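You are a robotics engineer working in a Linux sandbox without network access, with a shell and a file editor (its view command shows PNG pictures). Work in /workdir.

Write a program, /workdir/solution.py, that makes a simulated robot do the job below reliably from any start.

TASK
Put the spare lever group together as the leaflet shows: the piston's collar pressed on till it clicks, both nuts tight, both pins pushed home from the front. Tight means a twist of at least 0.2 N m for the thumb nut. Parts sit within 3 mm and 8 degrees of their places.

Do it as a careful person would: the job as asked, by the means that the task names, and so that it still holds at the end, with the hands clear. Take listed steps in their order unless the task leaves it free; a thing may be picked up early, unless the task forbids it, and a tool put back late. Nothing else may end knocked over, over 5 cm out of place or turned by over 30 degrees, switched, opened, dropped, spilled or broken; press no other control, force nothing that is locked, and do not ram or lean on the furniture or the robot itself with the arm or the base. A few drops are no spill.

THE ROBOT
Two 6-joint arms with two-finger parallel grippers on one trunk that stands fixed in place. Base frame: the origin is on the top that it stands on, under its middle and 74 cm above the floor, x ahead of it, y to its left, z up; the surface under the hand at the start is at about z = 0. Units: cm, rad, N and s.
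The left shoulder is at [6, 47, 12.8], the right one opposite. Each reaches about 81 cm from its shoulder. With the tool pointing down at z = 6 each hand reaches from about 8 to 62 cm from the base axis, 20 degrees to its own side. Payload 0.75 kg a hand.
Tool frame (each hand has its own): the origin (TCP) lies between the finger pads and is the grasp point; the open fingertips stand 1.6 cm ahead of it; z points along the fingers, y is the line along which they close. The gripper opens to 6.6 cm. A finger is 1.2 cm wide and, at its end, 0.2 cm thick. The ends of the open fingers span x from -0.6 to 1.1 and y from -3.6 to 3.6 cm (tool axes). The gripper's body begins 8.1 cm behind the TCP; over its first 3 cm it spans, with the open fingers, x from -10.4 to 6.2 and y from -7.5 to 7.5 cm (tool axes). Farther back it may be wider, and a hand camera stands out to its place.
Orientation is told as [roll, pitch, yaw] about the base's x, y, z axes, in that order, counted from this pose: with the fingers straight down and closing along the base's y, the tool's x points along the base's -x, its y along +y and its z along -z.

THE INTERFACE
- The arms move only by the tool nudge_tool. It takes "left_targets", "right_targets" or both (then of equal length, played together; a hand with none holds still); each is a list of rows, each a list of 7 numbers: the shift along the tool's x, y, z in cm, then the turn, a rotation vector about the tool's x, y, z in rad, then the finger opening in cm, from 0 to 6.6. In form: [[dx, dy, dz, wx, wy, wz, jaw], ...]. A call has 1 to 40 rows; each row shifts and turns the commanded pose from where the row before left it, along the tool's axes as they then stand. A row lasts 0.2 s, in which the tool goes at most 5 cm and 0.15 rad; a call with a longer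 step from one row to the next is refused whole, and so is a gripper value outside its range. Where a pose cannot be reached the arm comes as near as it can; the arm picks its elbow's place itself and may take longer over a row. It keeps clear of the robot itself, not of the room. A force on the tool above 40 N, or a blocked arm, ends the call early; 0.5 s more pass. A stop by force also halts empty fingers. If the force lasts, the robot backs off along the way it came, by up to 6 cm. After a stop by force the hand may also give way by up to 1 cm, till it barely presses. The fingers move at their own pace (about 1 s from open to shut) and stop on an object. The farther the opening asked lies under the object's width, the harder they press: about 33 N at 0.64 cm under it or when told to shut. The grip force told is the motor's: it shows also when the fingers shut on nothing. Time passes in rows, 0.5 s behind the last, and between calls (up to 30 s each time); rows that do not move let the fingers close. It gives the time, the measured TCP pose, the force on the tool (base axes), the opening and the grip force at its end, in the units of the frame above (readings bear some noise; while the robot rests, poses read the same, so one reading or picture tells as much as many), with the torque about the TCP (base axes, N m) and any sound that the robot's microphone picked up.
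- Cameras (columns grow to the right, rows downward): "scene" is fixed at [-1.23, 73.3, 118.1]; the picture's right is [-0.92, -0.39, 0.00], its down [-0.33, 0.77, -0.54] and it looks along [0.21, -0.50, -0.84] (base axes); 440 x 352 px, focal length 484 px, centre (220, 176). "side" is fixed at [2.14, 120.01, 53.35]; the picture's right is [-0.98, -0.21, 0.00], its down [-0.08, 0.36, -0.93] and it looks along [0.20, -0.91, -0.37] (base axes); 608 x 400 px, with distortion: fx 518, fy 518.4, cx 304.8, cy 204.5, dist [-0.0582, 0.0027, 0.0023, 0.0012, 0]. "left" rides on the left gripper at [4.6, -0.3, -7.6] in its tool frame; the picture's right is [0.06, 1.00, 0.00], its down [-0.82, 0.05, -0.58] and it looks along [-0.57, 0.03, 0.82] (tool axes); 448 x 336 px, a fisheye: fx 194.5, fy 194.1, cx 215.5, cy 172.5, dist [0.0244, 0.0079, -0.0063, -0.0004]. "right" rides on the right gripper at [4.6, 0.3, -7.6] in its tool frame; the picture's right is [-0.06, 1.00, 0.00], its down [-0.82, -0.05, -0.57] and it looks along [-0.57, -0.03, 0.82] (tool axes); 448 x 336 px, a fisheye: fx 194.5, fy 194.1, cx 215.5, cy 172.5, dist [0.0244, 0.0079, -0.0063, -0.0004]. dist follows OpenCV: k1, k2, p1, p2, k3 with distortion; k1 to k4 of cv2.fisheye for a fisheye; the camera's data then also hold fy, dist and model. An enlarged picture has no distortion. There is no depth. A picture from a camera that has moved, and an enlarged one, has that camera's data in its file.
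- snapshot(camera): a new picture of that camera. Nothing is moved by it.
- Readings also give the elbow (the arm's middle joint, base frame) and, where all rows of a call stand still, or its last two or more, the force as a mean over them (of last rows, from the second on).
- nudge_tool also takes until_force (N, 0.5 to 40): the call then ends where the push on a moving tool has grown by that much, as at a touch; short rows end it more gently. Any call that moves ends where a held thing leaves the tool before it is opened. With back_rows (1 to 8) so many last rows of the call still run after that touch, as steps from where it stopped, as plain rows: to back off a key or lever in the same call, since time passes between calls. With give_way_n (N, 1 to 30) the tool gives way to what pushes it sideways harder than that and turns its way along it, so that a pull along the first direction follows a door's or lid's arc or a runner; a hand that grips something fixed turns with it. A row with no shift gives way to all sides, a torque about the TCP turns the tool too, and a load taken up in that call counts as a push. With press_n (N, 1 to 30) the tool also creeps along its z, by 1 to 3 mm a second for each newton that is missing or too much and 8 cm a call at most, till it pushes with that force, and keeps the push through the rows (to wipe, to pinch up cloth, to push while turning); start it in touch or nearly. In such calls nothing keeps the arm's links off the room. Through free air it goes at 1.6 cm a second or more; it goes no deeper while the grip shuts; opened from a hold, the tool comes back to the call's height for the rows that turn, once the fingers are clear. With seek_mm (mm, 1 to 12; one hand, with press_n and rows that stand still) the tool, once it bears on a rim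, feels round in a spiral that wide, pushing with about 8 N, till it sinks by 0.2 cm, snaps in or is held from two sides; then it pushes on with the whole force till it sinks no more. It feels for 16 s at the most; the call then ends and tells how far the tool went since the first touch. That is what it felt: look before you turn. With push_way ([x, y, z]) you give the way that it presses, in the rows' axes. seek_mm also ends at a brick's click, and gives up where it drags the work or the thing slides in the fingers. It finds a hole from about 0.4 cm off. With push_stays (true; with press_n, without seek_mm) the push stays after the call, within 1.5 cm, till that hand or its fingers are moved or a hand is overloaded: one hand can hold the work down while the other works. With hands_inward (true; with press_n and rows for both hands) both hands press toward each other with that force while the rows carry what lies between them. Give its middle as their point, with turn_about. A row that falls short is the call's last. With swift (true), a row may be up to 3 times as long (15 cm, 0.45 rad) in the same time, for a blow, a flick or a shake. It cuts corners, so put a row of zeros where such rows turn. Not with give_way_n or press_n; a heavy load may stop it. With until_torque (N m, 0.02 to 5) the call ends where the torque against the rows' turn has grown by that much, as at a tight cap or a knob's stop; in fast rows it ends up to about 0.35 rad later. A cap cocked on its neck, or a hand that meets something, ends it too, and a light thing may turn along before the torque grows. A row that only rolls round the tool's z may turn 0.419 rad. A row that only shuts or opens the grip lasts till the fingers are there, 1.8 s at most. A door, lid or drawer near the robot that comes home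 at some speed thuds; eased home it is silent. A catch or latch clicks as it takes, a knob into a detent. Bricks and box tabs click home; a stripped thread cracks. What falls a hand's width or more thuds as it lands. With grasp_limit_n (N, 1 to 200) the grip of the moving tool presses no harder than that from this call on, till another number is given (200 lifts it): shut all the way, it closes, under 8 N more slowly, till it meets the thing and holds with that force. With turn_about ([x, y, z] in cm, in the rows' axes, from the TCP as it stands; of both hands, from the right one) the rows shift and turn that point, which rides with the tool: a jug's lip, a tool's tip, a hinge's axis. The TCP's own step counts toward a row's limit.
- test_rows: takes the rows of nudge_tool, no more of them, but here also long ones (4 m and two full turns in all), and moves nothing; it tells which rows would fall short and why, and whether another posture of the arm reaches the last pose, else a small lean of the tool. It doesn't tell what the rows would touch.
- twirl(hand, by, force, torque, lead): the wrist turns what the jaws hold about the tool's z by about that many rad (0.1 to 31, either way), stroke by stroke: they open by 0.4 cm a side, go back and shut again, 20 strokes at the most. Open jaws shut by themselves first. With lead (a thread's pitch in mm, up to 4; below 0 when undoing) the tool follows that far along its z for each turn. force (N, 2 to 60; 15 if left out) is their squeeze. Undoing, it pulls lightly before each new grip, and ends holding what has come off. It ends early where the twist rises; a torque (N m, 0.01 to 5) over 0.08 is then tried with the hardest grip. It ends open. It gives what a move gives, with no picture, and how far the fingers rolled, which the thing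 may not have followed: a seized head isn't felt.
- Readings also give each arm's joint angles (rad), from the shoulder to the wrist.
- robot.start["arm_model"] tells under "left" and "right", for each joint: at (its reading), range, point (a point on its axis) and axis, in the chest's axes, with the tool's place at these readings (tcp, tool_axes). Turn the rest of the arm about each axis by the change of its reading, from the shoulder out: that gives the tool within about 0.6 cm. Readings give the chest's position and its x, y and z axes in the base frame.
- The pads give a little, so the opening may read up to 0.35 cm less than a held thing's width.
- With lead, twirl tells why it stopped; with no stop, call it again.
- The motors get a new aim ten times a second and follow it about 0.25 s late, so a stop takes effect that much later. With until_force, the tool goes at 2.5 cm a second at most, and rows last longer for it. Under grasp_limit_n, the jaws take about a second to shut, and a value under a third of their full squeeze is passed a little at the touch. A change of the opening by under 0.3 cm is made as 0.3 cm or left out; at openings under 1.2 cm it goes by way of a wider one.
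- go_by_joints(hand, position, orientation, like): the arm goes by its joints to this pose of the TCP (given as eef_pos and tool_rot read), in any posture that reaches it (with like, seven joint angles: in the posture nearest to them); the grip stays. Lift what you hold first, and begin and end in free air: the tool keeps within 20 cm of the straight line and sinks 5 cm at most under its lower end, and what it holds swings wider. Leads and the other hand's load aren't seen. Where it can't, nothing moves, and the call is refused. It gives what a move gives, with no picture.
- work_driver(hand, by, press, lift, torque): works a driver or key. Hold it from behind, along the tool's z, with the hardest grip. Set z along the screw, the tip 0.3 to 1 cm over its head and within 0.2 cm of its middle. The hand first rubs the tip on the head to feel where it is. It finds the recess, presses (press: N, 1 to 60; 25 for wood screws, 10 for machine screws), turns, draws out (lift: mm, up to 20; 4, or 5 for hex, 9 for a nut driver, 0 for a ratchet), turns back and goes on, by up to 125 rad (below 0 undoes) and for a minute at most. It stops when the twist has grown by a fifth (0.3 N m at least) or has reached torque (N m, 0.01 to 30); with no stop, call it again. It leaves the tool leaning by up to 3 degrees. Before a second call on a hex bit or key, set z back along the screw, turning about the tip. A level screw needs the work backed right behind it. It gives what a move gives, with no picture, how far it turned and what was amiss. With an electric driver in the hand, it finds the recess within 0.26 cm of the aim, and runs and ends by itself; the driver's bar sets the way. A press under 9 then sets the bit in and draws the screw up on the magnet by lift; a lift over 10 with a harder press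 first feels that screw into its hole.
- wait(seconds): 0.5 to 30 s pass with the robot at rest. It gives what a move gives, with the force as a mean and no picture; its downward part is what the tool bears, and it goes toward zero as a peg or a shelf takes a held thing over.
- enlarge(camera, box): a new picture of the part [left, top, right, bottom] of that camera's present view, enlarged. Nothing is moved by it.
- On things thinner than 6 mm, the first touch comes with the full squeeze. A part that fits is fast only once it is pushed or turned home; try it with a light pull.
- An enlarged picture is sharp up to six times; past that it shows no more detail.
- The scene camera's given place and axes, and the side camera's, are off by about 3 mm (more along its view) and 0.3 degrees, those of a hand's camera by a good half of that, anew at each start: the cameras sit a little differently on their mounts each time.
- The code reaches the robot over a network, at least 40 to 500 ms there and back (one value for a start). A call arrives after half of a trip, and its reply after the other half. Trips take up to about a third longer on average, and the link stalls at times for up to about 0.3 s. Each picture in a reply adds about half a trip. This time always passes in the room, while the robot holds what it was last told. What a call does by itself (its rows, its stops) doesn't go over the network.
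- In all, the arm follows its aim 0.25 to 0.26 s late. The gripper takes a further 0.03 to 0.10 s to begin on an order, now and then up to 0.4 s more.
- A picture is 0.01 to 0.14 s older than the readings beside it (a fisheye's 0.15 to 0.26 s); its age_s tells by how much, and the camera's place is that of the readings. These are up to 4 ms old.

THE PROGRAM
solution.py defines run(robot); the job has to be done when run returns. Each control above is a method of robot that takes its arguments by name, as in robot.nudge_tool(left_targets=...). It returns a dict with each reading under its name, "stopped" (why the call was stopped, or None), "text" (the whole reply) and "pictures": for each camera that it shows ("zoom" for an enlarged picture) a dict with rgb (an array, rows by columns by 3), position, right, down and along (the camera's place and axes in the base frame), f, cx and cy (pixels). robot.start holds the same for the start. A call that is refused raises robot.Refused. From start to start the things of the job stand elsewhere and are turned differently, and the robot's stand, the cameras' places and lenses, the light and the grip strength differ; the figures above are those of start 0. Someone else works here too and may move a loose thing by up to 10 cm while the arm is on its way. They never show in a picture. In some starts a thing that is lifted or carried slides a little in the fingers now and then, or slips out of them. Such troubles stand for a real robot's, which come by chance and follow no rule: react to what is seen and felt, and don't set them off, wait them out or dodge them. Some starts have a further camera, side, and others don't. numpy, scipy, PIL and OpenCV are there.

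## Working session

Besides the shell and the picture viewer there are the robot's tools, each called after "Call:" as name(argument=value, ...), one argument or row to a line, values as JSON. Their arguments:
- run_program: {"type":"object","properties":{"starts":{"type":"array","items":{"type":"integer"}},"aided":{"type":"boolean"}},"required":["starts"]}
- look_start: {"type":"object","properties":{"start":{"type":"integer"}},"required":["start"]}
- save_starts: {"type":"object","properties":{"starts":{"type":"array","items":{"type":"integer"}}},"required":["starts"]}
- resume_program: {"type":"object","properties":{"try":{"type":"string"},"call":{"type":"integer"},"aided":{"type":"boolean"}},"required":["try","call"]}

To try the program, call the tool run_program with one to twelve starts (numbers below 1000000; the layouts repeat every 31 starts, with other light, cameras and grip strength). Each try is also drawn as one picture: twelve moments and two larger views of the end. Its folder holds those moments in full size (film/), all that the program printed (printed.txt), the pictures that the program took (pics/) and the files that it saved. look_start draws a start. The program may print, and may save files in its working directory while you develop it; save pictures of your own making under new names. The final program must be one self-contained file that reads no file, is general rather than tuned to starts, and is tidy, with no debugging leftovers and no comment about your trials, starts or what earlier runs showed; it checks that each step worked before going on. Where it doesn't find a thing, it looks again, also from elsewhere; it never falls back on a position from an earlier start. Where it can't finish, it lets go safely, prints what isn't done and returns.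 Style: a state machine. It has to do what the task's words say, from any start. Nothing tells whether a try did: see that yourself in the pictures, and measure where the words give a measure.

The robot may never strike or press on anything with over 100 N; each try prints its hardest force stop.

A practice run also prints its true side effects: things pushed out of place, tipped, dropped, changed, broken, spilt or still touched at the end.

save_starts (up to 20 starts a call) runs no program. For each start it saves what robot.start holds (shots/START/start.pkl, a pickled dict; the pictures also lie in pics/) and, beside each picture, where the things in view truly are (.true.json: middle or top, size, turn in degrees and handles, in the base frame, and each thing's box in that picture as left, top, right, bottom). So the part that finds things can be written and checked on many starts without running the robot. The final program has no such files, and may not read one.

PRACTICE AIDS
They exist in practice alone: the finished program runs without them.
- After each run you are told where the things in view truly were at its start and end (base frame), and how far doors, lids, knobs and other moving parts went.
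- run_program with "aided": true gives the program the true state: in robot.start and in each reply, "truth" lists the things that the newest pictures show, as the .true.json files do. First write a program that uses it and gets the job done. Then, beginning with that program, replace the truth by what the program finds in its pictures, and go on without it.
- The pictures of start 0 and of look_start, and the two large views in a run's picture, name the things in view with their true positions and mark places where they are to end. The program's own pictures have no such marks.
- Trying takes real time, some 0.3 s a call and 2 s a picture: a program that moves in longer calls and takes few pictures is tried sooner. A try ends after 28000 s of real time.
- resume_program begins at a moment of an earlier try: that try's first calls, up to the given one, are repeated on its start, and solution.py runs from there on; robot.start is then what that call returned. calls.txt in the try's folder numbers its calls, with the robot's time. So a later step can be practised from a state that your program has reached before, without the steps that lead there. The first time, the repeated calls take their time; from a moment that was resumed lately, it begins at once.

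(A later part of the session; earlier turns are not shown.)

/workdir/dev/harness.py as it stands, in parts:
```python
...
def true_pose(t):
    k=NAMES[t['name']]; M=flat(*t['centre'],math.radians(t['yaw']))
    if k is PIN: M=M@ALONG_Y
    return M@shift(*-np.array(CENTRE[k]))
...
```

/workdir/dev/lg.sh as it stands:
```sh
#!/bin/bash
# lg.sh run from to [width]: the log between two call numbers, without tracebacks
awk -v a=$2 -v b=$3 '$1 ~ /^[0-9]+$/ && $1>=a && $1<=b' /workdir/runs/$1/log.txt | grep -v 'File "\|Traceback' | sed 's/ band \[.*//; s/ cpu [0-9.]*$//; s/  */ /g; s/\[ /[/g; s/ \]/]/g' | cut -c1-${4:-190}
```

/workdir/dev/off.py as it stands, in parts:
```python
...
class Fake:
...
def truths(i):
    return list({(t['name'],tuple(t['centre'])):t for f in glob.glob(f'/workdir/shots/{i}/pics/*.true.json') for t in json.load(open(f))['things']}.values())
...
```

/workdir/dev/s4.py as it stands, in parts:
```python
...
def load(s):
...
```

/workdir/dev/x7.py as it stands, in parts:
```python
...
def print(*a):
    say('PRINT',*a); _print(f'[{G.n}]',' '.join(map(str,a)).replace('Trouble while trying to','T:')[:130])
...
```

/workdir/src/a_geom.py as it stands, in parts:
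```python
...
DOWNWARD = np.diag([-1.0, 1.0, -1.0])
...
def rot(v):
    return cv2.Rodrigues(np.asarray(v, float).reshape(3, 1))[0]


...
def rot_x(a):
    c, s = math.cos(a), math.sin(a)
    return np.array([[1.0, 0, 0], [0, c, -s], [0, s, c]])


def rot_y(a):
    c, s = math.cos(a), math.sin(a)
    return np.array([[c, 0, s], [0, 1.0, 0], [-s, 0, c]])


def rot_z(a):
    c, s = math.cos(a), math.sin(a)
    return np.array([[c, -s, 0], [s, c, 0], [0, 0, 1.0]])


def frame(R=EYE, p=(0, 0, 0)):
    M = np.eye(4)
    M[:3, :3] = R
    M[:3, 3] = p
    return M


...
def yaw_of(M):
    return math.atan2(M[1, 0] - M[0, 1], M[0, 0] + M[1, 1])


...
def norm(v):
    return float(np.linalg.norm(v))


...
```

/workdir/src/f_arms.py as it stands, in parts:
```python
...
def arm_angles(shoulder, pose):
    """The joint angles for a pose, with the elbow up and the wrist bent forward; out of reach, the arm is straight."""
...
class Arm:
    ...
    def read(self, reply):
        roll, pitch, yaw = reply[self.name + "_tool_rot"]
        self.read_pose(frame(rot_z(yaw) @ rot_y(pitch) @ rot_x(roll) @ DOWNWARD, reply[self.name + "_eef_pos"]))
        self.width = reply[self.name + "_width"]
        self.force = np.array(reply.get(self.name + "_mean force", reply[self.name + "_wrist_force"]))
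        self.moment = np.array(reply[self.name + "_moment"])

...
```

```bash
cd /workdir && cat dev/off.py | head -60; cat > /tmp/a.py <<'E'
import pickle,sys,numpy as np
np.set_printoptions(suppress=True,linewidth=200,precision=3)
run,a,b=sys.argv[1],int(sys.argv[2]),int(sys.argv[3])
C=pickle.load(open(f'/workdir/runs/{run}/calls.pkl','rb'))
for n,name,k,r in C:
    if a<=n<=b and name=='nudge_tool':
        h='left' if 'left_targets' in k else 'right'
        rows=np.array(k[h+'_targets'])
        print(n,h[0],len(rows),'sum',rows[:,:6].sum(0),'q',np.array(r[h+'_joint angles'])[[0,1,3,4,5,6]],'pos',r[h+'_eef_pos'],'F',r[h+'_wrist_force'])
E
python3 /tmp/a.py 044_start12 360 380
```

```text
"""Offline planning on saved starts."""
import sys,glob,json,pickle,time
src=''.join(open(f).read()+'\n\n' for f in sorted(glob.glob('/workdir/src/*.py')))
DEV={'draw':0}
exec(compile(src,'src','exec')); exec(open('/workdir/dev/harness.py').read())
G.log=open('/tmp/off.log','w')
class Fake:
    def __init__(s,i): s.start=pickle.load(open(f'/workdir/shots/{i}/start.pkl','rb'))
def truths(i):
    return list({(t['name'],tuple(t['centre'])):t for f in glob.glob(f'/workdir/shots/{i}/pics/*.true.json') for t in json.load(open(f))['things']}.values())
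def load_pic(path):
    d=json.load(open(path+'.json')); d['rgb']=np.array(Image.open(path+'.png').convert('RGB')); return d
361 r 22 sum [-15.557  23.194  -4.814  -0.251  -0.003  -0.23 ] q [ 1.306  0.726  0.712 -0.628  1.297  1.136] pos [33.06, 9.4, 20.52] F [-4.7, -15.7, -8.0]
363 r 4 sum [-1.685 -0.879  2.841 -0.016 -0.015  0.006] q [ 1.246  0.773  0.667 -0.609  1.243  1.091] pos [36.43, 9.65, 19.54] F [-5.9, -15.4, -8.6]
365 r 3 sum [ 0.835 -0.251  0.455  0.013  0.017 -0.007] q [ 1.246  0.777  0.686 -0.6    1.237  1.094] pos [36.27, 9.58, 18.48] F [1.3, 6.5, -0.8]
366 r 2 sum [ 0.684 -0.03   0.806  0.014  0.011 -0.016] q [ 1.246  0.78   0.688 -0.6    1.237  1.093] pos [36.29, 9.57, 18.18] F [-2.0, -3.7, -3.7]
368 r 2 sum [ 0.282 -0.138  0.222  0.008  0.006 -0.003] q [ 1.246  0.791  0.686 -0.599  1.253  1.089] pos [36.27, 9.37, 17.47] F [-6.4, -19.7, -8.2]
369 r 2 sum [-0.907  0.246 -1.187 -0.007 -0.03   0.023] q [ 1.251  0.791  0.67  -0.618  1.26   1.1  ] pos [36.3, 9.43, 18.22] F [-4.3, -15.8, -9.5]
370 r 2 sum [ 0.529 -0.042  0.802  0.008  0.012 -0.013] q [ 1.251  0.798  0.665 -0.618  1.262  1.098] pos [36.31, 9.54, 18.03] F [-5.2, -18.7, -8.2]
371 r 2 sum [-1.057 -0.282 -1.269 -0.026 -0.02   0.022] q [ 1.246  0.799  0.698 -0.618  1.234  1.114] pos [36.52, 9.53, 16.83] F [7.7, 21.3, -1.3]
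372 r 3 sum [-0.405  0.115 -0.863 -0.02   0.002 -0.001] q [ 1.246  0.799  0.71  -0.607  1.227  1.103] pos [36.34, 9.54, 16.34] F [9.0, 29.4, -2.6]
373 r 3 sum [-0.04  -0.078 -0.05  -0.01  -0.012  0.015] q [ 1.246  0.799  0.771 -0.616  1.197  1.138] pos [36.27, 9.24, 14.27] F [-5.0, -16.9, -7.6]
374 l 3 sum [0. 0. 0. 0. 0. 0.] q [-0.003 -0.485  1.799 -0.01   1.801  0.012] pos [26.83, 47.28, 29.76] F [1.4, -1.5, -0.8]
375 r 3 sum [0. 0. 0. 0. 0. 0.] q [ 1.246  0.801  0.768 -0.614  1.199  1.136] pos [36.28, 9.26, 14.29] F [-3.9, -15.6, -7.7]
376 r 9 sum [-4.648  0.175 -5.638 -0.067 -0.073  0.054] q [ 1.248  0.834  0.738 -0.616  1.22   1.114] pos [36.28, 9.41, 13.2] F [-2.5, -12.1, -7.4]
377 r 6 sum [-4.042 -0.364 -4.419  0.     0.     0.   ] q [ 1.243  0.902  0.44  -0.564  1.428  0.972] pos [36.35, 9.25, 17.95] F [-3.8, -17.8, -15.6]
379 r 2 sum [-1.603 -0.015 -2.437 -0.083 -0.098  0.065] q [ 1.251  0.906  0.609 -0.6    1.314  1.052] pos [36.16, 9.59, 12.67] F [-4.6, -16.3, -6.0]
380 l 3 sum [0. 0. 0. 0. 0. 0.] q [-0.005 -0.485  1.799 -0.01   1.801  0.012] pos [26.84, 47.29, 29.77] F [-0.5, -1.0, -0.6]
```

```bash
cd /workdir && grep -n "PRINT\|PLAN" runs/044_start17/log.txt | cut -c1-200; dev/lg.sh 044_start17 400 450 170
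```

```text
449: 105  137.0  PRINT Trouble while trying to put the liner in: the liner is not where it was
497: 123  162.4  PLAN left cost 0.01 grip 0.00 home
571: 165  242.4  PLAN left cost 1.19 grip 0.88 home
640: 203  316.7  PLAN left cost 0.12 grip 0.00 home
711: 237  379.7  PLAN left cost 0.45 grip 0.28 home
783: 272  442.1  PLAN left cost 0.05 grip 0.00 home
855: 307  501.2  PLAN left cost 0.00 grip 0.00 home
1009: 382  632.3  PLAN right cost 1.24 grip 1.11 home
1119: 435  764.7  PRINT The cover is not in its place; taking it again.
1154: 446  790.7  PRINT Trouble while trying to put the cover on: the cover is not where it was
1249: 487  877.7  PLAN right cost 0.09 grip 0.07 home
1327: 519  931.7  PRINT Trouble while trying to run a thumb nut down: the thumb nut is not where it was
1381: 534  961.4  PRINT Trouble while trying to run a thumb nut down: the group head is not where it was
1431: 547  993.4  PRINT Trouble while trying to run a thumb nut down: not in its place: group head
1448: 553 1010.0  PRINT Not done: run a thumb nut down; start a thumb nut; run a thumb nut down; tighten a thumb nut; tighten a thumb nut; turn the piston rod into line; put the lever on; push a pin h
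 400 665.4 . nudge r 2 pos [20.55 -0.68 13.96] F [-2.1 -7.5 -3.8] M [0.02 0.18 -0.05] w 5.78 32.0 
 401 666.7 . nudge r 2 pos [20.44 -0.64 13.92] F [0. 1.5 -5.7] M [0.07 0.03 0.] w 5.78 31.7 
 401 666.7 settled across 0.03 along 0.04 turn 0.9
 401 666.7 ease(right,_,1.20,_)
 402 668.1 . nudge r 3 pos [20.52 -0.62 13.51] F [-1.5 -7.8 -3.1] M [0.11 0.17 0.01] w 5.78 31.9 
 402 668.1 -> 0.05
 402 668.1 let_go(right,_,_)
 403 669.3 . nudge r 1 pos [20.53 -0.62 13.49] F [0. -1.3 -5.9] M [0.03 0.15 -0.02] w 5.78 32.0 
 404 671.0 . nudge r 3 {'grasp_limit_n': 200} pos [20.56 -0.61 13.54] F [-0.6 -0.1 -2.1] M [-0.07 0.06 -0.03] w 6.59 0.0 
 404 671.0 withdraw(right,_)
 405 673.8 . nudge r 10 pos [20.54 -0.57 20.58] F [-2.8 -11.4 -5.2] M [0.17 -0.11 0.02] w 6.59 0.2 
 405 673.8 STATE check | put the cover on | real 437
 405 673.8 press_cover(cover,piston)
 405 673.8 stand_over(cover,_,3.00,5.40,_)
 406 675.9 . nudge l 3 pos [11.55 45.43 33.98] F [0.2 0. 1.1] M [-0.15 0.08 -0.06] w 5.45 0.1 
 406 675.9 approach(left,_)
 406 675.9 park(right)
 406 675.9 travel(right,_)
 407 684.9 . nudge r 40 pos [25.29 -47.52 30.24] F [5. 0.1 3.7] M [-0.09 -0.18 -0.02] w 6.59 0.0 
 408 686.3 . nudge r 2 pos [25.67 -47.49 29.75] F [-2.9 -0.7 -2.5] M [0.07 -0.04 0.03] w 6.59 0.0 
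 408 686.3 travel(left,_,_)
 409 687.5 . nudge l 40 pos [11.59 45.35 33.96] F [1. 1.5 1.8] M [0.03 -0.02 0.] w 5.45 0.1 
 410 688.8 . nudge l 5 pos [11.62 45.15 33.97] F [0.5 1.1 4.5] M [-0.17 0.14 -0.11] w 5.45 0.0 
 410 688.8 check_table(left)
 412 690.8 . nudge l 40 pos [11.43 45.18 33.93] F [1.2 0.6 5.4] M [0.18 -0.12 0.1] w 5.45 0.1 
 413 691.8 . nudge l 18 pos [11.43 45.11 33.88] F [1.7 1.8 5.8] M [0.21 -0.12 0.13] w 5.45 0.1 
 413 691.8 sight(left,group head)
 414 691.8 see group head OK score 0.61 n 244 chi 0.7 off [-0.05 -0.07 -0.05] [-0.1 0.3 -0.1] sd 0.25 err [0.04 0.26 0.03] tilt 0.1/0 yaw 92.8/92.0
 415 695.2 . nudge l 40 pos [11.41 45.07 33.83] F [1.1 1.7 2.9] M [0.14 -0.16 0.09] w 5.45 0.1 
 416 704.1 . nudge l 40 pos [19.42 45.55 34.73] F [-4.7 1.1 -7.8] M [-0.06 0.28 -0.03] w 5.45 0.0 
 417 712.9 . nudge l 40 pos [32.46 34.33 31.42] F [-4.6 3.4 -4.3] M [0.03 0.22 -0.04] w 5.45 0.0 
 418 721.8 . nudge l 40 pos [33.55 13.57 22.54] F [-6.4 8.7 -4.3] M [0.18 0.23 -0.03] w 5.45 0.1 
 419 730.7 . nudge l 40 pos [26.93 1.78 15.54] F [-5. 11.5 -2.] M [0.22 0.16 0.01] w 5.45 0.1 
 420 736.1 . nudge l 23 pos [26.95 0.04 14.69] F [10.4 14.4 15.4] M [0.11 0.93 -0.58] w 5.24 0.0 
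 421 739.8 . nudge l 14 pos [22.71 -0.94 15.32] F [13. 7.1 11.9] M [0.06 0.12 -0.54] w 5.28 0.1 
 422 741.1 . nudge l 2 pos [21.97 -1.1 15.31] F [14.1 -4.2 17.5] M [0.41 0.42 -0.37] w 5.3 0.1 
 422 741.1 settled across 0.67 along -0.14 turn 0.2
 423 741.1 see group head REJECTED score 0.21 n 327 chi 10.9 off [0.14 0.11 0.16] [-0.2 -0.2 -0.3] sd 0.16 err [2.74 0.36 -1.07] tilt 0.1/18 yaw 92.8/92.0
 423 741.1 see piston REJECTED score 0.09 n 141 chi 7.8 off [0.37 -0.21 -0.05] [0.1 -0.1 -0.2] sd 0.16 err [3.29 0.5 -0.94] tilt 0.2/20 yaw -87.5/91.0
 423 741.1 ease(left,_,0.70)
 424 743.6 . nudge l 3 pos [20.96 -1.6 15.12] F [8.4 7.4 9.8] M [0.23 0.27 -0.15] w 5.42 0.1 
 424 743.6 -> 3.05
 424 743.6 push_on(left,_,1.00,30.00)
 424 743.6 shove(left,_,0.25)
 425 745.5 . nudge l 5 pos [20.99 -1.71 15.08] F [9.1 -1.4 14.8] M [0.4 0.38 -0.17] w 5.42 0.0 
 425 745.5 -> 0.04
 425 745.5 shove(left,_,0.25)
 426 747.5 . nudge l 5 pos [21.01 -1.83 14.94] F [10.5 -4.7 18.1] M [0.39 0.38 -0.14] w 5.43 0.2 
 426 747.5 -> 0.14
 426 747.5 shove(left,_,0.25)
 427 749.4 . nudge l 5 pos [21.07 -1.88 14.77] F [12.7 -8.7 19.7] M [0.41 0.3 -0.06] w 5.47 0.9 
 427 749.4 -> 0.17
 427 749.4 shove(left,_,0.25)
 428 751.3 . nudge l 5 pos [21.12 -1.98 14.53] F [11.6 -9.2 13.9] M [0.43 0.08 0.02] w 5.49 2.4 
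 428 751.3 -> 0.24
 428 751.3 shove(left,_,0.25)
 429 753.2 . nudge l 5 pos [21.03 -2.01 14.35] F [10.4 -3.1 15.] M [0.34 0.21 0.06] w 5.47 1.1 
 429 753.2 -> 0.18
 429 753.2 shove(left,_,0.25)
 430 755.2 . nudge l 5 pos [21.09 -2.03 14.31] F [13.1 -11.2 21.5] M [0.58 0.3 0.15] w 5.43 0.1 
 430 755.2 -> 0.04
 430 755.2 shove(left,_,0.25)
 431 757.0 . nudge l 5 pos [21.12 -2.04 14.3] F [13.5 -9.5 22.8] M [0.57 0.34 0.21] w 5.43 0.0 
 431 757.0 -> 0.01
 431 757.0 shove(left,_,0.25)
 432 758.9 . nudge l 5 pos [21.16 -2.07 14.28] F [11.8 -7.1 22.8] M [0.61 0.36 0.22] w 5.43 0.1 
 432 758.9 -> 0.02
 432 758.9 shove(left,_,-1.14)
 433 761.6 . nudge l 9 pos [21.16 -2.04 14.28] F [8.4 3. 5.4] M [-0.2 -0.26 -0.01] w 5.43 0.1 
 433 761.6 -> -0.00
 433 761.6 -> 0.86
 433 761.6 withdraw(left,_)
 434 764.7 . nudge l 11 pos [18.61 -3.16 19.8] F [-5.1 16.6 -7.4] M [-0.21 -0.11 0.01] w 5.45 0.1 
 435 764.7 see cover OK score 0.46 n 362 chi 3.5 off [0.22 -0.22 -0.21] [5.2 -0. 0.3] sd 0.30 err [0.28 0.47 1.88] tilt 5.2/0 yaw 92.4/92.0
 435 764.7 PRINT The cover is not in its place; taking it again.
 435 764.7 STATE fetch | put the cover on | real 505
 435 764.7 take(cover,_)
 436 767.6 . nudge r 1 pos [25.78 -47.44 29.76] F [-0.1 -0.6 0.6] M [0.01 -0.02 0.] w 6.59 0.1 
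 436 767.6 approach(right,_)
 436 767.6 park(left)
 436 767.6 travel(left,_)
 437 776.5 . nudge l 37 pos [24.04 46.14 29.27] F [6.7 -0.3 4.1] M [-0.01 -0.23 0.] w 5.45 0.1 
 438 777.9 . nudge l 2 pos [25.68 46.61 29.99] F [-5.9 -0.9 -5.9] M [-0.05 0.26 0.] w 5.45 0.0 
 438 777.9 travel(right,_,_)
 439 784.9 . nudge r 30 pos [25.57 -0.46 22.16] F [-7.2 -13. -5.] M [-0.1 -0.05 0.] w 6.59 0.1 
 439 784.9 check_table(right)
 441 786.9 . nudge r 2 pos [25.62 -0.37 22.63] F [3.3 7.5 2.] M [-0.18 -0.01 0.04] w 6.59 0.0 
 441 786.9 sight(right,group head)
 442 786.9 see group head OK score 0.79 n 337 chi 3.4 off [-0.28 0.02 -0.02] [-0.1 -0.5 0.3] sd 0.18 err [0.06 0.18 0.03] tilt 0.1/0 yaw 92.4/92.0
 442 786.9 sight(right,cover)
 443 786.9 see cover OK score 0.42 n 321 chi 33.7 off [-0.16 -0.17 0.67] [-0.1 0.5 -0.4] sd 0.16 err [0.32 0.3 1.28] tilt 5.5/0 yaw 92.4/92.0
 444 790.7 . nudge r 7 pos [25.97 -0.57 18.32] F [0.1 1.5 3.] M [-0.19 0.07 0.01] w 6.59 0.2 
 444 790.7 settled across 0.10 along -0.04 turn 0.2
 444 790.7 sight(right,cover)
 445 790.7 see cover REJECTED score 0.36 n 325 chi 33.1 off [-0.06 -0.07 0.3] [-0.1 -0.1 -0.4] sd 0.11 err [0.32 0.3 1.28] tilt 5.5/0 yaw 92.4/92.0
 446 790.7 see cover REJECTED score 0.39 n 307 chi 45.9 off [-0.06 -0.13 0.32] [-0. 0.4 0.] sd 1.00 err [0.32 0.3 1.28] tilt 5.5/0 yaw 92.4/92.0
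 446 790.7 PRINT Trouble while trying to put the cover on: the cover is not where it was
 446 790.7 STATE recover | put the cover on | real 517
 446 790.7 check_load(left)
 446 790.7 retreat(left)
 447 794.0 . nudge l 3 {'grasp_limit_n': 200} pos [25.89 46.64 30.16] F [-1. -0.8 0.1] M [-0.03 0.23 0.] w 6.25 0.0 
 447 794.0 check_load(right)
 447 794.0 retreat(right)
 447 794.0 STATE search | put the cover on | real 517
 447 794.0 search()
 447 794.0 search_with(left)
 448 794.0 still_there(left,cover)
 448 794.0 -> False
 448 794.0 spot(left,cover)
 448 794.0 -> False
 448 794.0 search_with(right)
 449 794.0 still_there(right,cover)
 450 794.0 see cover OK score 0.73 n 221 chi 21.0 off [-0.29 -0.68 0.99] [-0.4 -3.7 -1.6] sd 1.00 err [0.11 0.15 0.12] tilt 1.6/0 yaw 92.3/92.0
 450 794.0 -> True
 450 794.0 STATE check | put the cover on | real 520
 450 794.0 press_cover(cover,piston)
 450 794.0 stand_over(cover,_,3.00,5.40,_)
```

```bash
cd /workdir && python3 /tmp/a.py 044_start17 370 422 | grep " l " | cut -c1-210; dev/lg.sh 044_start17 362 373 170; dev/lg.sh 044_start17 383 388 170
```

```text
383 l 24 sum [-7.765 -0.434  4.876 -0.195  0.267 -0.357] q [-0.967 -0.993  1.874  0.347  2.194 -1.141] pos [11.64, 45.48, 34.1] F [1.0, -0.2, 4.6]
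384 l 16 sum [-5.403 -0.625  3.097 -0.003  0.07   0.041] q [-0.969 -0.993  1.874  0.346  2.196 -1.152] pos [11.65, 45.48, 34.09] F [2.4, 0.3, 3.3]
406 l 3 sum [0. 0. 0. 0. 0. 0.] q [-0.983 -0.997  1.878  0.347  2.201 -1.161] pos [11.55, 45.43, 33.98] F [0.2, 0.0, 1.1]
409 l 40 sum [-48.618 -13.168  17.16    0.1     0.199   1.248] q [-0.92  -0.998  1.88   0.34   2.185 -1.107] pos [11.59, 45.35, 33.96] F [1.0, 1.5, 1.8]
410 l 5 sum [-2.563 -3.108  1.88  -0.01   0.007  0.048] q [-0.794 -1.002  1.88   0.325  2.155 -1.   ] pos [11.62, 45.15, 33.97] F [0.5, 1.1, 4.5]
412 l 40 sum [-21.63   -3.418  11.756   0.084   0.117   0.372] q [-0.86  -1.012  1.881  0.326  2.168 -1.056] pos [11.43, 45.18, 33.93] F [1.2, 0.6, 5.4]
413 l 18 sum [-12.305 -15.648   8.66   -0.038   0.021   0.24 ] q [-0.86  -1.014  1.885  0.33   2.166 -1.054] pos [11.43, 45.11, 33.88] F [1.7, 1.8, 5.8]
415 l 40 sum [18.936  8.368 -4.293 -0.178 -0.131 -0.416] q [-0.857 -1.014  1.887  0.33   2.168 -1.051] pos [11.41, 45.07, 33.83] F [1.1, 1.7, 2.9]
416 l 40 sum [-7.219  4.521  0.501  0.079  0.057  0.18 ] q [-0.185 -0.73   1.777  0.211  1.96  -0.677] pos [19.42, 45.55, 34.73] F [-4.7, 1.1, -7.8]
417 l 40 sum [-16.719   0.496   6.41    0.062   0.11    0.302] q [ 0.368 -0.237  1.545  0.115  1.756 -0.494] pos [32.46, 34.33, 31.42] F [-4.6, 3.4, -4.3]
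418 l 40 sum [-17.939  -9.419  10.774  -0.005   0.094   0.31 ] q [ 0.866  0.241  1.265  0.035  1.614 -0.339] pos [33.55, 13.57, 22.54] F [-6.4, 8.7, -4.3]
419 l 40 sum [-9.33  -9.665  7.318 -0.025  0.039  0.185] q [ 1.141  0.508  1.082 -0.01   1.55  -0.248] pos [26.93, 1.78, 15.54] F [-5.0, 11.5, -2.0]
420 l 23 sum [-2.451 -3.324  2.209 -0.01   0.009  0.055] q [ 1.175  0.571  1.007 -0.058  1.553 -0.253] pos [26.95, 0.04, 14.69] F [10.4, 14.4, 15.4]
421 l 14 sum [-0.257 -4.654 -1.192  0.062 -0.022  0.088] q [ 1.236  0.541  1.037 -0.002  1.553 -0.284] pos [22.71, -0.94, 15.32] F [13.0, 7.1, 11.9]
422 l 2 sum [ 0.32   0.03  -0.137  0.005 -0.    -0.007] q [ 1.246  0.534  1.047  0.01   1.548 -0.276] pos [21.97, -1.1, 15.31] F [14.1, -4.2, 17.5]
 362 594.3 . nudge l 8 pos [22.49 -0.42 11.43] F [-0.2 1.7 -5.5] M [-0.23 -0.11 0.01] w 1.84 0.1 
 363 596.6 . nudge l 7 pos [22.45 -0.43 12.71] F [-0.2 1.6 -5.7] M [-0.24 -0.06 -0.05] w 1.84 0.1 
 363 596.6 -> -0.04
 364 598.3 . nudge l 3 pos [22.47 -0.47 12.96] F [0.7 -0.6 -4.1] M [-0.19 -0.1 0.01] w 3.46 0.0 
 364 598.3 withdraw(left,_)
 365 601.9 . nudge l 13 pos [22.42 -0.39 21.22] F [-5.2 12.3 -6.6] M [-0.28 -0.04 -0.07] w 3.46 0.0 
 365 601.9 CHECKPOINT 07 365
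 365 601.9 STATE fetch | put the cover on | real 391
 365 601.9 take(cover,_)
 366 603.6 . nudge r 1 pos [25.63 -47.28 29.97] F [-0.7 -1. 0.9] M [-0.02 0. 0.01] w 6.59 0.0 
 366 603.6 approach(right,_)
 366 603.6 park(left)
 366 603.6 travel(left,_)
 367 610.4 . nudge l 40 pos [11.97 45.7 34.31] F [1.9 2.2 5.2] M [0.18 -0.13 0.12] w 3.46 0.0 
 368 611.6 . nudge l 6 pos [12.03 45.53 34.3] F [-1.1 1.1 4.3] M [-0.14 0.18 -0.13] w 3.46 0.1 
 369 612.7 . nudge l 14 pos [11.66 45.48 34.2] F [0.5 0.4 1.4] M [0.16 -0.12 0.13] w 3.46 0.0 
 369 612.7 travel(right,_,_)
 370 617.2 . nudge r 18 pos [24.47 -19.34 19.03] F [-4. -4.7 -2.1] M [-0.21 0.06 0.] w 6.59 0.1 
 370 617.2 check_table(right)
 372 620.1 . nudge r 7 pos [24.35 -19.24 9.57] F [0.5 0.3 3.8] M [-0.19 0.06 0.05] w 6.59 0.0 
 372 620.1 sight(right,parts board)
 373 620.1 see parts board OK score 0.83 n 343 chi 0.9 off [0.05 -0.04 -0.06] [0.1 0. -0.2] sd 0.15 err [0.28 0.23 0.01] tilt 0.1/0 yaw -85.9/-87.0
 373 620.1 sight(right,cover)
 383 634.4 . nudge l 24 pos [11.64 45.48 34.1] F [1. -0.2 4.6] M [0.01 -0.08 0.01] w 3.46 0.1 
 384 635.5 . nudge l 16 pos [11.65 45.48 34.09] F [2.4 0.3 3.3] M [0.13 -0.21 0.07] w 3.46 0.0 
 384 635.5 travel(right,_,_)
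 385 644.5 . nudge r 40 pos [23.91 -1.81 21.25] F [-3.4 -14. -9.9] M [0.19 0.12 0.01] w 5.78 32.1 
 386 646.7 . nudge r 6 pos [23.56 -0.75 21.17] F [-3.7 -13.9 -10.7] M [0.17 0.12 0.01] w 5.78 31.4 
 386 646.7 check_table(right)
 388 648.8 . nudge r 3 pos [20.7 -0.79 18.91] F [5.1 16.4 -2.1] M [-0.16 0.16 -0.04] w 5.78 31.7 
```

```bash
cd /workdir && cat > /tmp/b.py <<'E'
exec(open('/workdir/dev/off.py').read())
run,n0=sys.argv[1],int(sys.argv[2])
C=pickle.load(open(f'/workdir/runs/{run}/calls.pkl','rb'))
prev={}
for n,name,k,r in C:
    if n>=n0 and n<=int(sys.argv[3]) and name=='nudge_tool':
        h='left' if 'left_targets' in k else 'right'
        p=prev; roll,pitch,yaw=p[h+'_tool_rot']; M=frame(rot_z(yaw)@rot_y(pitch)@rot_x(roll)@DOWNWARD,p[h+'_eef_pos'])
        sh=np.array([6,47 if h=='left' else -47,12.8])
        for i,row in enumerate(k[h+'_targets']):
            M=M@frame(rot(row[3:6]),row[:3])
            if i%3==0 or i==len(k[h+'_targets'])-1: print(n,i,M[:3,3],arm_angles(sh,M))
        print('   end',r[h+'_eef_pos'],r[h+'_joint angles'],{a:b for a,b in r.items() if not a.startswith(('left','right','chest','truth'))})
    if 'left_eef_pos' in r: prev=r
E
python3 /tmp/b.py 044_start17 367 369; grep -n "^ *36[789]\|^ *38[34]" runs/044_start17/calls.txt | cut -c1-400
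```

```text
367 0 [22.44 -0.23 23.79] [-1.22  0.42  0.95 -0.03  1.62  0.29]
367 3 [22.22  0.62 32.33] [-1.22  0.39  0.73 -0.03  1.75  0.28]
367 6 [19.33  8.39 35.66] [-1.22  0.09  1.04 -0.03  1.75  0.29]
367 9 [20.82 11.37 36.63] [-1.16  0.02  1.09 -0.03  1.77  0.27]
367 12 [22.43 16.14 37.95] [-1.07 -0.09  1.17 -0.03  1.8   0.25]
367 15 [23.4  23.72 39.27] [-0.91 -0.26  1.3  -0.03  1.84  0.22]
367 18 [21.95 32.9  39.5 ] [-0.69 -0.49  1.48 -0.04  1.89  0.18]
367 21 [17.65 40.72 37.87] [-0.43 -0.75  1.67 -0.05  1.95  0.17]
367 24 [12.48 45.19 34.84] [ 0.24 -0.98  1.84 -0.19  2.04  0.51]
367 27 [ 8.54 46.86 31.74] [ 2.77 -0.99  1.97 -0.06  2.44  2.92]
367 30 [ 6.28 47.25 29.5 ] [ 2.96 -0.96  2.06 -0.02  2.34  3.01]
367 33 [ 5.04 47.27 28.04] [ 3.04 -0.94  2.11 -0.01  2.27  3.03]
367 36 [ 8.92 47.22 30.07] [ 2.76 -1.05  2.03 -0.09  2.38  2.7 ]
367 39 [17.11 47.16 31.63] [ 0.07 -0.83  1.91 -0.03  1.93  0.06]
   end [11.97, 45.7, 34.31] [-0.93, -0.995, 0.0, 1.868, 0.342, 2.164, -1.059] {'stopped': None, 't': 610.4}
368 0 [14.83 44.68 34.69] [-0.09 -0.9   1.83 -0.08  1.97  0.2 ]
368 3 [20.26 42.75 34.47] [-0.25 -0.71  1.77 -0.03  1.89  0.07]
368 5 [21.07 42.46 34.33] [-0.26 -0.68  1.76 -0.03  1.88  0.07]
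   end [12.03, 45.53, 34.3] [-0.902, -0.995, 0.0, 1.868, 0.346, 2.161, -1.031] {'stopped': None, 't': 611.6}
369 0 [11.01 45.62 34.18] [ 1.44 -0.98  1.87 -0.37  2.34  1.64]
369 3 [ 9.6  46.18 33.85] [ 1.42 -0.94  1.88 -0.27  2.38  1.87]
369 6 [14.27 46.89 32.77] [ 0.46 -0.83  1.88 -0.22  2.11  0.85]
369 9 [20.11 43.79 30.38] [-0.11 -0.66  1.89 -0.09  1.92  0.24]
369 12 [22.17 41.1  29.02] [-0.32 -0.58  1.89 -0.03  1.85  0.02]
369 13 [22.17 41.1  29.02] [-0.32 -0.58  1.89 -0.03  1.85  0.02]
   end [11.66, 45.48, 34.2] [-0.941, -0.995, 0.0, 1.869, 0.342, 2.185, -1.122] {'stopped': None, 't': 612.7}
367:367 610.4 s nudge_tool
368:368 611.6 s nudge_tool
369:369 612.7 s nudge_tool
383:383 634.4 s nudge_tool
384:384 635.5 s nudge_tool
```

```bash
cd /workdir && dev/lg.sh 044_start17 487 553 170 | grep -v "ease(\|park(\|travel(\|approach(\|check_table\|^[0-9 .]*-> " | cut -c1-175
```

```text
 487 877.7 see thumb nut OK score 0.68 n 110 chi 1.0 off [0.02 -0.05 -0.11] [-1. -0. -0.] sd 0.14 err [0.47 0.18 0.09] tilt 1.3/0 yaw 45.0/149.0
 487 877.7 PLAN right cost 0.09 grip 0.07 home
 487 877.7 STATE fit | start a thumb nut | real 559
 487 877.7 bring(right,_,_)
 488 884.9 . nudge r 28 pos [18.45 -0.43 19.21] F [-3.1 -14.4 -5.4] M [0.09 -0.06 0.04] w 2.43 31.9 
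 490 887.0 . nudge r 3 pos [18.32 -0.44 15.21] F [3.1 15.7 1.9] M [-0.16 0. 0.02] w 2.43 31.8 
 491 887.0 see thumb nut OK score 0.59 n 86 chi 0.4 off [0.02 0. 0.03] [-0.2 0.1 0.1] sd 0.08 err [0.03 0.23 0.21] tilt 1.1/2 yaw 122.4/-134.0
 491 887.0 see group head OK score 0.78 n 310 chi 5.2 off [-0.11 0.22 -0.06] [0.1 -0. -0.1] sd 0.18 err [0.11 0.24 0.03] tilt 0.1/0 yaw 92.2/92.0
 491 887.0 settled across 0.09 along 0.24 turn 1.2
 492 889.7 . nudge r 4 pos [18.27 -0.26 14.39] F [3.5 15.6 1.4] M [-0.16 0.07 -0.02] w 2.43 31.9 
 492 889.7 start_nut(right,_,_)
 493 889.7 see thumb nut OK score 0.61 n 84 chi 0.1 off [0. -0. 0.] [-0.2 -0.2 -0.] sd 0.08 err [0.13 0.19 0.04] tilt 0.1/1 yaw 122.3/-134.0
 493 889.7 see group head OK score 0.80 n 291 chi 0.7 off [0. -0.01 -0.02] [0.1 0. 0.] sd 0.05 err [0.12 0.25 0.03] tilt 0.1/0 yaw 92.2/92.0
 494 891.8 . nudge r 2 pos [18.39 -0.41 14.42] F [0.6 -1. -4.8] M [0.19 0.05 0.] w 2.43 31.7 
 495 893.0 . nudge r 2 pos [18.33 -0.25 14.47] F [-0.2 0.1 -0.3] M [-0.13 -0.09 -0.04] w 2.43 31.7 
 496 894.3 . nudge r 2 pos [18.32 -0.24 14.52] F [-1.5 -6.1 -3.6] M [0.17 -0.12 0.01] w 2.43 32.1 
 497 895.7 . nudge r 2 pos [18.32 -0.22 14.56] F [-1.3 -5.6 -3.8] M [0.13 -0.08 0.03] w 2.43 32.3 
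 498 897.0 . nudge r 2 pos [18.35 -0.33 14.62] F [-0.9 -4.5 -3.9] M [0.2 0.04 0.03] w 2.43 31.4 
 498 897.0 settled across 0.02 along 0.18 turn 0.3
 499 898.6 . nudge r 4 pos [18.33 -0.3 13.96] F [0.1 0.4 3.1] M [-0.19 0.05 -0.02] w 2.43 32.6 
 500 900.0 . nudge r 2 pos [18.31 -0.36 13.86] F [1.6 5.5 0.3] M [-0.15 -0.05 -0.01] w 2.43 31.7 
 500 900.0 shove(right,_,0.40)
 501 902.1 . nudge r 6 pos [18.33 -0.33 13.86] F [2.1 11.9 4.5] M [-0.27 0.16 -0.03] w 2.43 32.1 
 501 902.1 shove(right,_,0.40)
 502 904.1 . nudge r 6 pos [18.32 -0.35 13.87] F [2.2 10.8 7.2] M [-0.28 0.1 0.] w 2.43 31.8 
 503 905.2 . nudge r 1 pos [18.32 -0.35 13.88] F [-1.2 -4.3 -0.4] M [0.09 -0.04 0.05] w 2.43 31.8 
 504 905.2 see thumb nut OK score 0.65 n 86 chi 1.4 off [-0.02 -0.11 -0.05] [-1.3 -0.4 -0.1] sd 0.13 err [0.2 0.25 0.05] tilt 2.0/1 yaw 122.0/-132.0
 504 905.2 see group head OK score 0.79 n 292 chi 1.2 off [-0.02 0.02 -0.01] [0.1 -0. 0.] sd 0.05 err [0.12 0.26 0.03] tilt 0.1/0 yaw 92.2/92.0
 504 905.2 let_go(right,_,_)
 505 907.0 . nudge r 1 pos [18.32 -0.35 13.9] F [-1.6 -7.4 -1.8] M [-0.02 0. 0.] w 2.43 32.0 
 506 909.1 . nudge r 3 {'grasp_limit_n': 200} pos [18.31 -0.34 13.91] F [0. 2.3 0.3] M [-0.18 -0.03 -0.04] w 3.44 0.1 
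 506 909.1 withdraw(right,_)
 507 911.4 . nudge r 7 pos [18.32 -0.32 18.15] F [-2. -12.1 -4.8] M [0.21 -0.04 0.] w 3.44 0.1 
 507 911.4 STATE check | start a thumb nut | real 589
 508 911.4 see group head OK score 0.78 n 316 chi 0.3 off [0. -0.02 -0.02] [0. -0. 0.] sd 0.06 err [0.12 0.27 0.03] tilt 0.1/0 yaw 92.1/92.0
 508 911.4 see thumb nut OK score 0.85 n 66 chi 1.7 off [0.01 0.09 -0.26] [-1. -0. 0.] sd 0.27 err [0.19 0.26 0.31] tilt 0.7/0 yaw 122.2/-132.0
 508 911.4 CHECKPOINT 09 508
 508 911.4 STATE fasten | run a thumb nut down | real 590
 508 911.4 grasp_nut(thumb nut)
 509 914.1 . nudge l 2 pos [25.97 46.98 30.41] F [0.8 1.4 0.3] M [-0.05 -0.07 -0.02] w 3.25 0.2 
 510 921.9 . nudge r 34 pos [25.3 -47.7 29.73] F [-4.7 0. -5.1] M [0.06 0.12 0.03] w 3.44 0.0 
 511 923.2 . nudge r 2 pos [25.25 -47.68 30.41] F [2.4 0.8 -4.] M [-0.03 -0.19 -0.04] w 3.44 0.1 
 512 926.2 . nudge l 40 pos [10.97 47.07 30.73] F [2. 1.2 4.6] M [0.14 -0.2 0.05] w 3.25 0.1 
 513 928.0 . nudge l 3 pos [8.68 43.46 26.4] F [-1. 2.6 5.] M [0.2 -0.09 0.07] w 3.25 0.0 
 515 930.5 . nudge l 40 pos [11.52 45.86 27.05] F [-2.1 -1.8 2.] M [-0.14 0.18 -0.05] w 3.25 0.0 
 516 931.7 . nudge l 2 pos [11.54 45.81 26.92] F [-2.3 -0.8 4.8] M [-0.12 0.17 -0.12] w 3.25 0.1 
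 517 931.7 see group head OK score 0.44 n 53 chi 1.9 off [-0.16 0.24 -0.09] [-0. -0. -0.2] sd 0.26 err [0.09 0.21 0.03] tilt 0.1/0 yaw 92.2/92.0
 517 931.7 see thumb nut NONE
 517 931.7 sight(left,thumb nut)
 518 931.7 see thumb nut NONE
 519 931.7 see thumb nut NONE
 519 931.7 PRINT Trouble while trying to run a thumb nut down: the thumb nut is not where it was
 519 931.7 STATE recover | run a thumb nut down | real 600
 519 931.7 check_load(left)
 519 931.7 retreat(left)
 520 935.2 . nudge l 3 {'grasp_limit_n': 200} pos [11.58 45.86 26.84] F [-2.1 0.1 0.7] M [0.01 0.08 -0.02] w 4.05 0.1 
 520 935.2 check_load(right)
 520 935.2 retreat(right)
 521 936.9 . nudge r 3 {'grasp_limit_n': 200} pos [25.22 -47.73 30.69] F [2.5 0. -1.] M [-0.05 0.06 -0.05] w 4.24 0.1 
 521 936.9 STATE search | run a thumb nut down | real 602
 521 936.9 search()
 521 936.9 search_with(left)
 522 936.9 still_there(left,thumb nut)
 522 936.9 spot(left,thumb nut)
 522 936.9 search_with(right)
 523 936.9 still_there(right,thumb nut)
 523 936.9 spot(right,thumb nut)
 524 936.9 spot(right,thumb nut,parts board)
 524 936.9 search_with(scene)
 525 936.9 still_there(scene,thumb nut)
 526 936.9 see thumb nut OK score 0.84 n 79 chi 0.5 off [-0.04 0.08 0.06] [1. 0.6 -0.4] sd 1.02 err [0.12 0.22 0.22] tilt 0.9/0 yaw 122.1/-132.0
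 526 936.9 STATE fasten | run a thumb nut down | real 605
 526 936.9 grasp_nut(thumb nut)
 527 941.8 . nudge l 2 pos [11.62 45.9 26.79] F [-1.4 -1. -1.6] M [0.17 -0.2 0.1] w 3.25 0.0 
 528 946.0 . nudge l 35 pos [10.78 46.09 28.13] F [1.1 1.4 -5.8] M [0.22 -0.14 0.08] w 3.25 0.1 
 530 955.6 . nudge l 40 pos [40.12 44.87 36.79] F [1.5 -0.4 4.1] M [0.01 0.26 0.03] w 3.25 0.1 
 531 961.4 . nudge l 25 pos [30.22 22.67 7.1] F [0.6 -1.4 4.4] M [0.17 0.02 0.05] w 3.25 0.0 
 532 961.4 see group head NONE
 532 961.4 see thumb nut NONE
 532 961.4 sight(left,group head)
 533 961.4 see group head NONE
 534 961.4 see group head NONE
 534 961.4 PRINT Trouble while trying to run a thumb nut down: the group head is not where it was
 534 961.4 STATE recover | run a thumb nut down | real 616
 534 961.4 check_load(left)
 534 961.4 retreat(left)
 535 964.9 . nudge l 3 {'grasp_limit_n': 200} pos [30.15 22.66 6.99] F [1.1 -2.2 3.4] M [0.17 0.03 0.08] w 4.05 0.1 
 535 964.9 withdraw(left,_)
 536 967.0 . nudge l 6 pos [30.05 24.83 10.92] F [0.1 0.8 -5.9] M [-0.23 -0.08 -0.17] w 4.05 0.1 
 536 967.0 check_load(right)
 536 967.0 retreat(right)
 537 968.6 . nudge r 3 {'grasp_limit_n': 200} pos [25.07 -47.74 30.84] F [-0.4 -0.6 -3.] M [0. -0.14 0.01] w 5.04 0.0 
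 537 968.6 STATE search | run a thumb nut down | real 618
 537 968.6 search()
 537 968.6 search_with(left)
 538 968.6 still_there(left,group head)
 538 968.6 spot(left,group head)
 538 968.6 search_with(right)
 539 968.6 still_there(right,group head)
 539 968.6 spot(right,group head)
 540 968.6 rate right group head [22.78 -0.72] 0.00 edges 0.00
 541 968.6 rate right group head [21.81 -1.21] 0.89 edges 0.95
 541 968.6 see group head OK score 0.95 n 34 chi 0.0 off [0.32 0.03 0.04] [-0. -0.2 0.2] sd 5.00 err [-4.89 -5.03 0.] tilt 0.0/0 yaw -178.1/92.0
 541 968.6 STATE fasten | run a thumb nut down | real 623
 541 968.6 grasp_nut(thumb nut)
 542 974.6 . nudge r 2 pos [25.07 -47.73 30.89] F [1.1 -0.8 0.4] M [-0.03 -0.04 0.02] w 3.25 0.1 
 543 981.2 . nudge l 40 pos [11.96 49.63 29.14] F [2.1 -0.2 5.2] M [0.12 -0.17 0.05] w 4.05 0.0 
 544 982.7 . nudge l 3 pos [13.58 50.17 28.88] F [-2.2 -2.6 1.] M [-0.07 0.27 0.09] w 4.05 0.1 
 545 986.0 . nudge l 12 pos [24.04 53.8 29.33] F [-5. -1.1 -4.9] M [-0.09 0.25 -0.02] w 4.05 0.0 
 546 993.4 . nudge r 32 pos [21.96 -6.51 19.09] F [-3.7 -9.8 -2.2] M [-0.2 -0.01 -0.05] w 3.25 0.2 
 547 993.4 PRINT Trouble while trying to run a thumb nut down: not in its place: group head
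 547 993.4 STATE recover | run a thumb nut down | real 631
 547 993.4 check_load(left)
 547 993.4 retreat(left)
 548 995.7 . nudge l 3 {'grasp_limit_n': 200} pos [24.18 53.86 29.47] F [-4.3 -0.5 -1.4] M [-0.06 0.03 -0.03] w 4.85 0.1 
 548 995.7 check_load(right)
 548 995.7 retreat(right)
 549 998.2 . nudge r 3 {'grasp_limit_n': 200} pos [21.97 -6.43 19.13] F [0.2 -1.5 -1.6] M [0.12 -0.14 0.01] w 4.05 0.0 
 549 998.2 STATE finish | run a thumb nut down | real 632
 550 1000.0 . nudge l 4 pos [25.78 47.14 29.87] F [-5. 1.5 -7.3] M [-0.04 -0.27 -0.05] w 4.85 0.1 
 551 1001.3 . nudge l 2 pos [26.05 46.87 30.11] F [-4.6 0.6 -7.6] M [0. -0.23 -0.02] w 4.85 0.0 
 552 1008.7 . nudge r 32 pos [25.15 -47.52 29.99] F [6.4 0.6 3.9] M [-0.07 -0.13 -0.02] w 4.05 0.0 
 553 1010.0 . nudge r 2 pos [25.24 -47.39 30.] F [-5.4 -0.7 -6.2] M [0.07 0.01 0.01] w 4.05 0.0 
 553 1010.0 PRINT Not done: run a thumb nut down; start a thumb nut; run a thumb nut down; tighten a thumb nut; tighten a thumb nut; turn the piston rod into line; put th
```

```bash
cd /workdir && cat dev/p1.py; cat > /tmp/c.py <<'E'
exec(open('/workdir/dev/off.py').read())
for i in range(31):
    s=Fake(i).start; T=truths(i)
    sh=np.round(s['chest position'],1)+s['arm_model']['right']['point'][1]
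    mill=[t['centre'] for t in T if 'mill' in t['name']]
    nuts=[np.array(t['centre'][:2]) for t in T if t['name']=='thumb nut']
    head=[true_pose(t) for t in T if t['name']=='spare group head'][0]
    print(i,sh,'mill',mill[0] if mill else None,'nuts',[ (n-sh[:2]).round(0).tolist() for n in nuts],'bore',head[:2,3],'dist',round(min(norm(head[:2,3]-sh[:2]),norm(head[:2,3]-sh[:2]*(1,-1)))),round(norm(head[:2,3]-sh[:2])),'yaw',round(math.degrees(yaw_of(head))))
E
python3 /tmp/c.py
```

```text
exec(open('/workdir/dev/off.py').read())
# plan and route all steps offline on all layouts; clutter from the true boxes
def job_for(lay):
    job=Job(Fake(lay)); cell=job.cell; T=truths(lay); used=[]
    for t in cell.things[:10]:
        c=[x for x in T if NAMES.get(x['name']) is t.kind and not any(x is u for u in used)]
        if not c and t.kind is BOARD:
            cv=[x for x in T if x['name'] in('cylinder cover','hand lever')][0]; t.put(true_pose(cv)@inv(ON_BOARD[cv['name']=='hand lever'][1]),spread(.1,.1,.01,.01)); continue
        if not c: t.put(shift(*((-2+5*(t is cell.things[9]),-9,.8) if t.kind is NUT else (20,20,0))),spread(.1,.1,.01,.01),cell.things[1] if t.kind is NUT else None); continue
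        used.append(c[0]); P=true_pose(c[0]); b=cell.things[1]
        t.put(inv(b.world())@P,spread(.1,.1,.01,.01),b) if t.kind is NUT else t.put(P,spread(.1,.1,.01,.01))
    cell.clutter=BoxClutter(T)
    for a in cell.arms: a.reading=station(a,*STATIONS[0])
    return job
def plan_all(job,line):
    cell=job.cell
    for s in job.steps:
        if s.place:
            for k in range(2):
                t0=time.time(); m=first_move(s.thing,s.place,cell.rooms(s.thing))
                line+=f" {s.thing.kind.name[:2]}:"+(f"{m.arm.name[0]}{m.cost:.1f}{'' if m.place is s.place else 'R'}" if m else 'NONE')+(f"({time.time()-t0:.0f}s)" if time.time()-t0>4 else '')
                if not m: break
                a=m.arm; cell.other(a).reading=station(cell.other(a),*STATIONS[0])-cell.other(a).offsets; room=cell.room(a); load=carry(inv(m.grip.pose),s.thing.kind.points)
                if route(a,m.take.way[-1],wide_for(m.grip),room,NO_LOAD) is None: line+='!1'
                a.reading=m.take.way[-1]-a.offsets
                if route(a,m.leave.way[-1],m.grip.width,cell.room(a,[s.thing]),load) is None: line+='!2'
                a.reading=m.leave.way[-1]-a.offsets
                if m.place is s.place: break
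                s.thing.put(m.place.pose,spread(.1,.1,.01,.01))
            s.thing.put(s.place.pose,spread(.1,.1,.01,.01),s.place.holder,s.place)
        elif 'down' in s.text:
            s.thing.pose[2,3]=10.6; st=[(a,*x) for a in cell.arms for x in [cell.turning_stand(a,s.thing)] if x]
            line+=' turn:'+(','.join(f"{a.name[0]}{math.degrees(math.pi-tilt_of(a.pose_at(q))):.0f}/{sp:.1f}" for a,q,sp in st) or 'NONE')
    print(line,flush=True)
if __name__=='__main__':
    for d in sys.argv[1:]:
        if 'start' in d:
            job=restore(f'/workdir/runs/{d}/ck_00.pkl',None); plan_all(job,d)
        else: plan_all(job_for(int(d)),d)
0 [  6.  -47.   12.8] mill [41.6, 49.2, 16.3] nuts [[21.0, 17.0], [26.0, 12.0]] bore [26.93  2.  ] dist 50 53 yaw 89
1 [  6.  -47.   12.8] mill [41.6, 49.2, 16.3] nuts [[20.0, 26.0], [15.0, 21.0]] bore [24.23 12.81] dist 39 63 yaw -102
2 [  6.  -47.   12.8] mill [41.6, 49.2, 16.3] nuts [[11.0, 22.0], [12.0, 15.0]] bore [32.21  7.54] dist 47 61 yaw -80
3 [  6.  -47.   12.8] mill [41.6, 43.4, 11.5] nuts [[14.0, 11.0], [13.0, 3.0]] bore [40.1  -8.13] dist 52 52 yaw -179
4 [  6.  -47.   12.8] mill [41.6, 49.2, 16.3] nuts [[12.0, 24.0], [10.0, 18.0]] bore [31.13 11.15] dist 44 63 yaw -99
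5 [  6.  -47.   12.8] mill [41.6, 39.2, 16.3] nuts [[20.0, 15.0], [21.0, 9.0]] bore [32.89 -7.93] dist 47 47 yaw 12
6 [  6.  -47.   12.8] mill [36.6, 44.2, 16.3] nuts [[8.0, 20.0], [8.0, 14.0]] bore [26.9   0.85] dist 51 52 yaw -154
7 [  6.  -47.   12.8] mill [41.6, 39.2, 16.3] nuts [[23.0, 11.0], [24.0, 1.0]] bore [ 34.2  -10.26] dist 46 46 yaw -2
8 [  6.  -47.   12.8] mill [41.6, 43.4, 11.5] nuts [[18.0, 10.0], [17.0, 4.0]] bore [34.96 -6.33] dist 50 50 yaw -160
9 [  6.  -47.   12.8] mill [41.6, 39.2, 16.3] nuts [[17.0, 12.0], [17.0, 6.0]] bore [32.28 -2.72] dist 51 51 yaw -84
10 [  6.  -47.   12.8] mill [41.6, 49.2, 16.3] nuts [[14.0, 23.0], [13.0, 17.0]] bore [36.3  8.2] dist 49 63 yaw -90
11 [  6.  -47.   12.8] mill [41.6, 49.2, 16.3] nuts [[15.0, 25.0], [11.0, 19.0]] bore [36.81 10.09] dist 48 65 yaw -93
12 [  6.  -47.   12.8] mill [41.6, 49.2, 16.3] nuts [[14.0, 26.0], [15.0, 19.0]] bore [38.2  10.25] dist 49 66 yaw -74
13 [  6.  -47.   12.8] mill [41.6, 44.2, 16.3] nuts [[11.0, 17.0], [10.0, 11.0]] bore [43.46  1.37] dist 59 61 yaw -140
14 [  6.  -47.   12.8] mill [41.6, 43.4, 11.5] nuts [[18.0, 7.0], [21.0, 0.0]] bore [22.93 -8.89] dist 42 42 yaw 7
15 [  6.  -47.   12.8] mill [41.6, 39.2, 16.3] nuts [[21.0, 15.0], [20.0, 7.0]] bore [35.56  2.6 ] dist 53 58 yaw -88
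16 [  6.  -47.   12.8] mill None nuts [[20.0, 20.0], [20.0, 14.0]] bore [35.6 10.4] dist 47 65 yaw -90
17 [  6.  -47.   12.8] mill [36.6, 44.2, 16.3] nuts [[9.0, 19.0], [10.0, 11.0]] bore [22.74 -0.1 ] dist 50 50 yaw 92
18 [  6.  -47.   12.8] mill None nuts [[14.0, 23.0], [12.0, 18.0]] bore [34.21  7.59] dist 48 61 yaw -93
19 [  6.  -47.   12.8] mill [41.6, 49.2, 16.3] nuts [[19.0, 14.0], [22.0, 9.0]] bore [32.53 12.1 ] dist 44 65 yaw -89
20 [  6.  -47.   12.8] mill None nuts [[20.0, 20.0], [20.0, 14.0]] bore [20.46  7.56] dist 42 56 yaw -75
21 [  6.  -47.   12.8] mill [41.6, 49.2, 16.3] nuts [[22.0, 22.0], [23.0, 16.0]] bore [22.34 10.68] dist 40 60 yaw -67
22 [  6.  -47.   12.8] mill None nuts [[19.0, 21.0], [19.0, 15.0]] bore [30.4  7.4] dist 47 60 yaw -77
23 [  6.  -47.   12.8] mill [41.6, 39.2, 16.3] nuts [[16.0, 16.0], [13.0, 10.0]] bore [35.48  3.28] dist 53 58 yaw -84
24 [  6.  -47.   12.8] mill [41.6, 43.4, 11.5] nuts [[15.0, 14.0], [15.0, 8.0]] bore [34.7  0.2] dist 55 55 yaw -90
25 [  6.  -47.   12.8] mill [41.6, 39.2, 16.3] nuts [[17.0, 7.0], [20.0, 2.0]] bore [46.17 -1.6 ] dist 61 61 yaw 91
26 [  6.  -47.   12.8] mill None nuts [[14.0, 19.0], [14.0, 13.0]] bore [30.99  7.37] dist 47 60 yaw -97
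27 [  6.  -47.   12.8] mill [36.6, 49.2, 16.3] nuts [[14.0, 22.0], [14.0, 13.0]] bore [31.09 -0.71] dist 53 53 yaw 177
28 [  6.  -47.   12.8] mill [36.6, 44.2, 16.3] nuts [[10.0, 18.0], [10.0, 12.0]] bore [20.3  -4.74] dist 45 45 yaw 2
29 [  6.  -47.   12.8] mill [36.6, 44.2, 16.3] nuts [[15.0, 19.0], [13.0, 12.0]] bore [31.1  5.1] dist 49 58 yaw -90
30 [  6.  -47.   12.8] mill [36.6, 49.2, 16.3] nuts [[16.0, 21.0], [17.0, 15.0]] bore [18.48 23.33] dist 27 71 yaw 166
```

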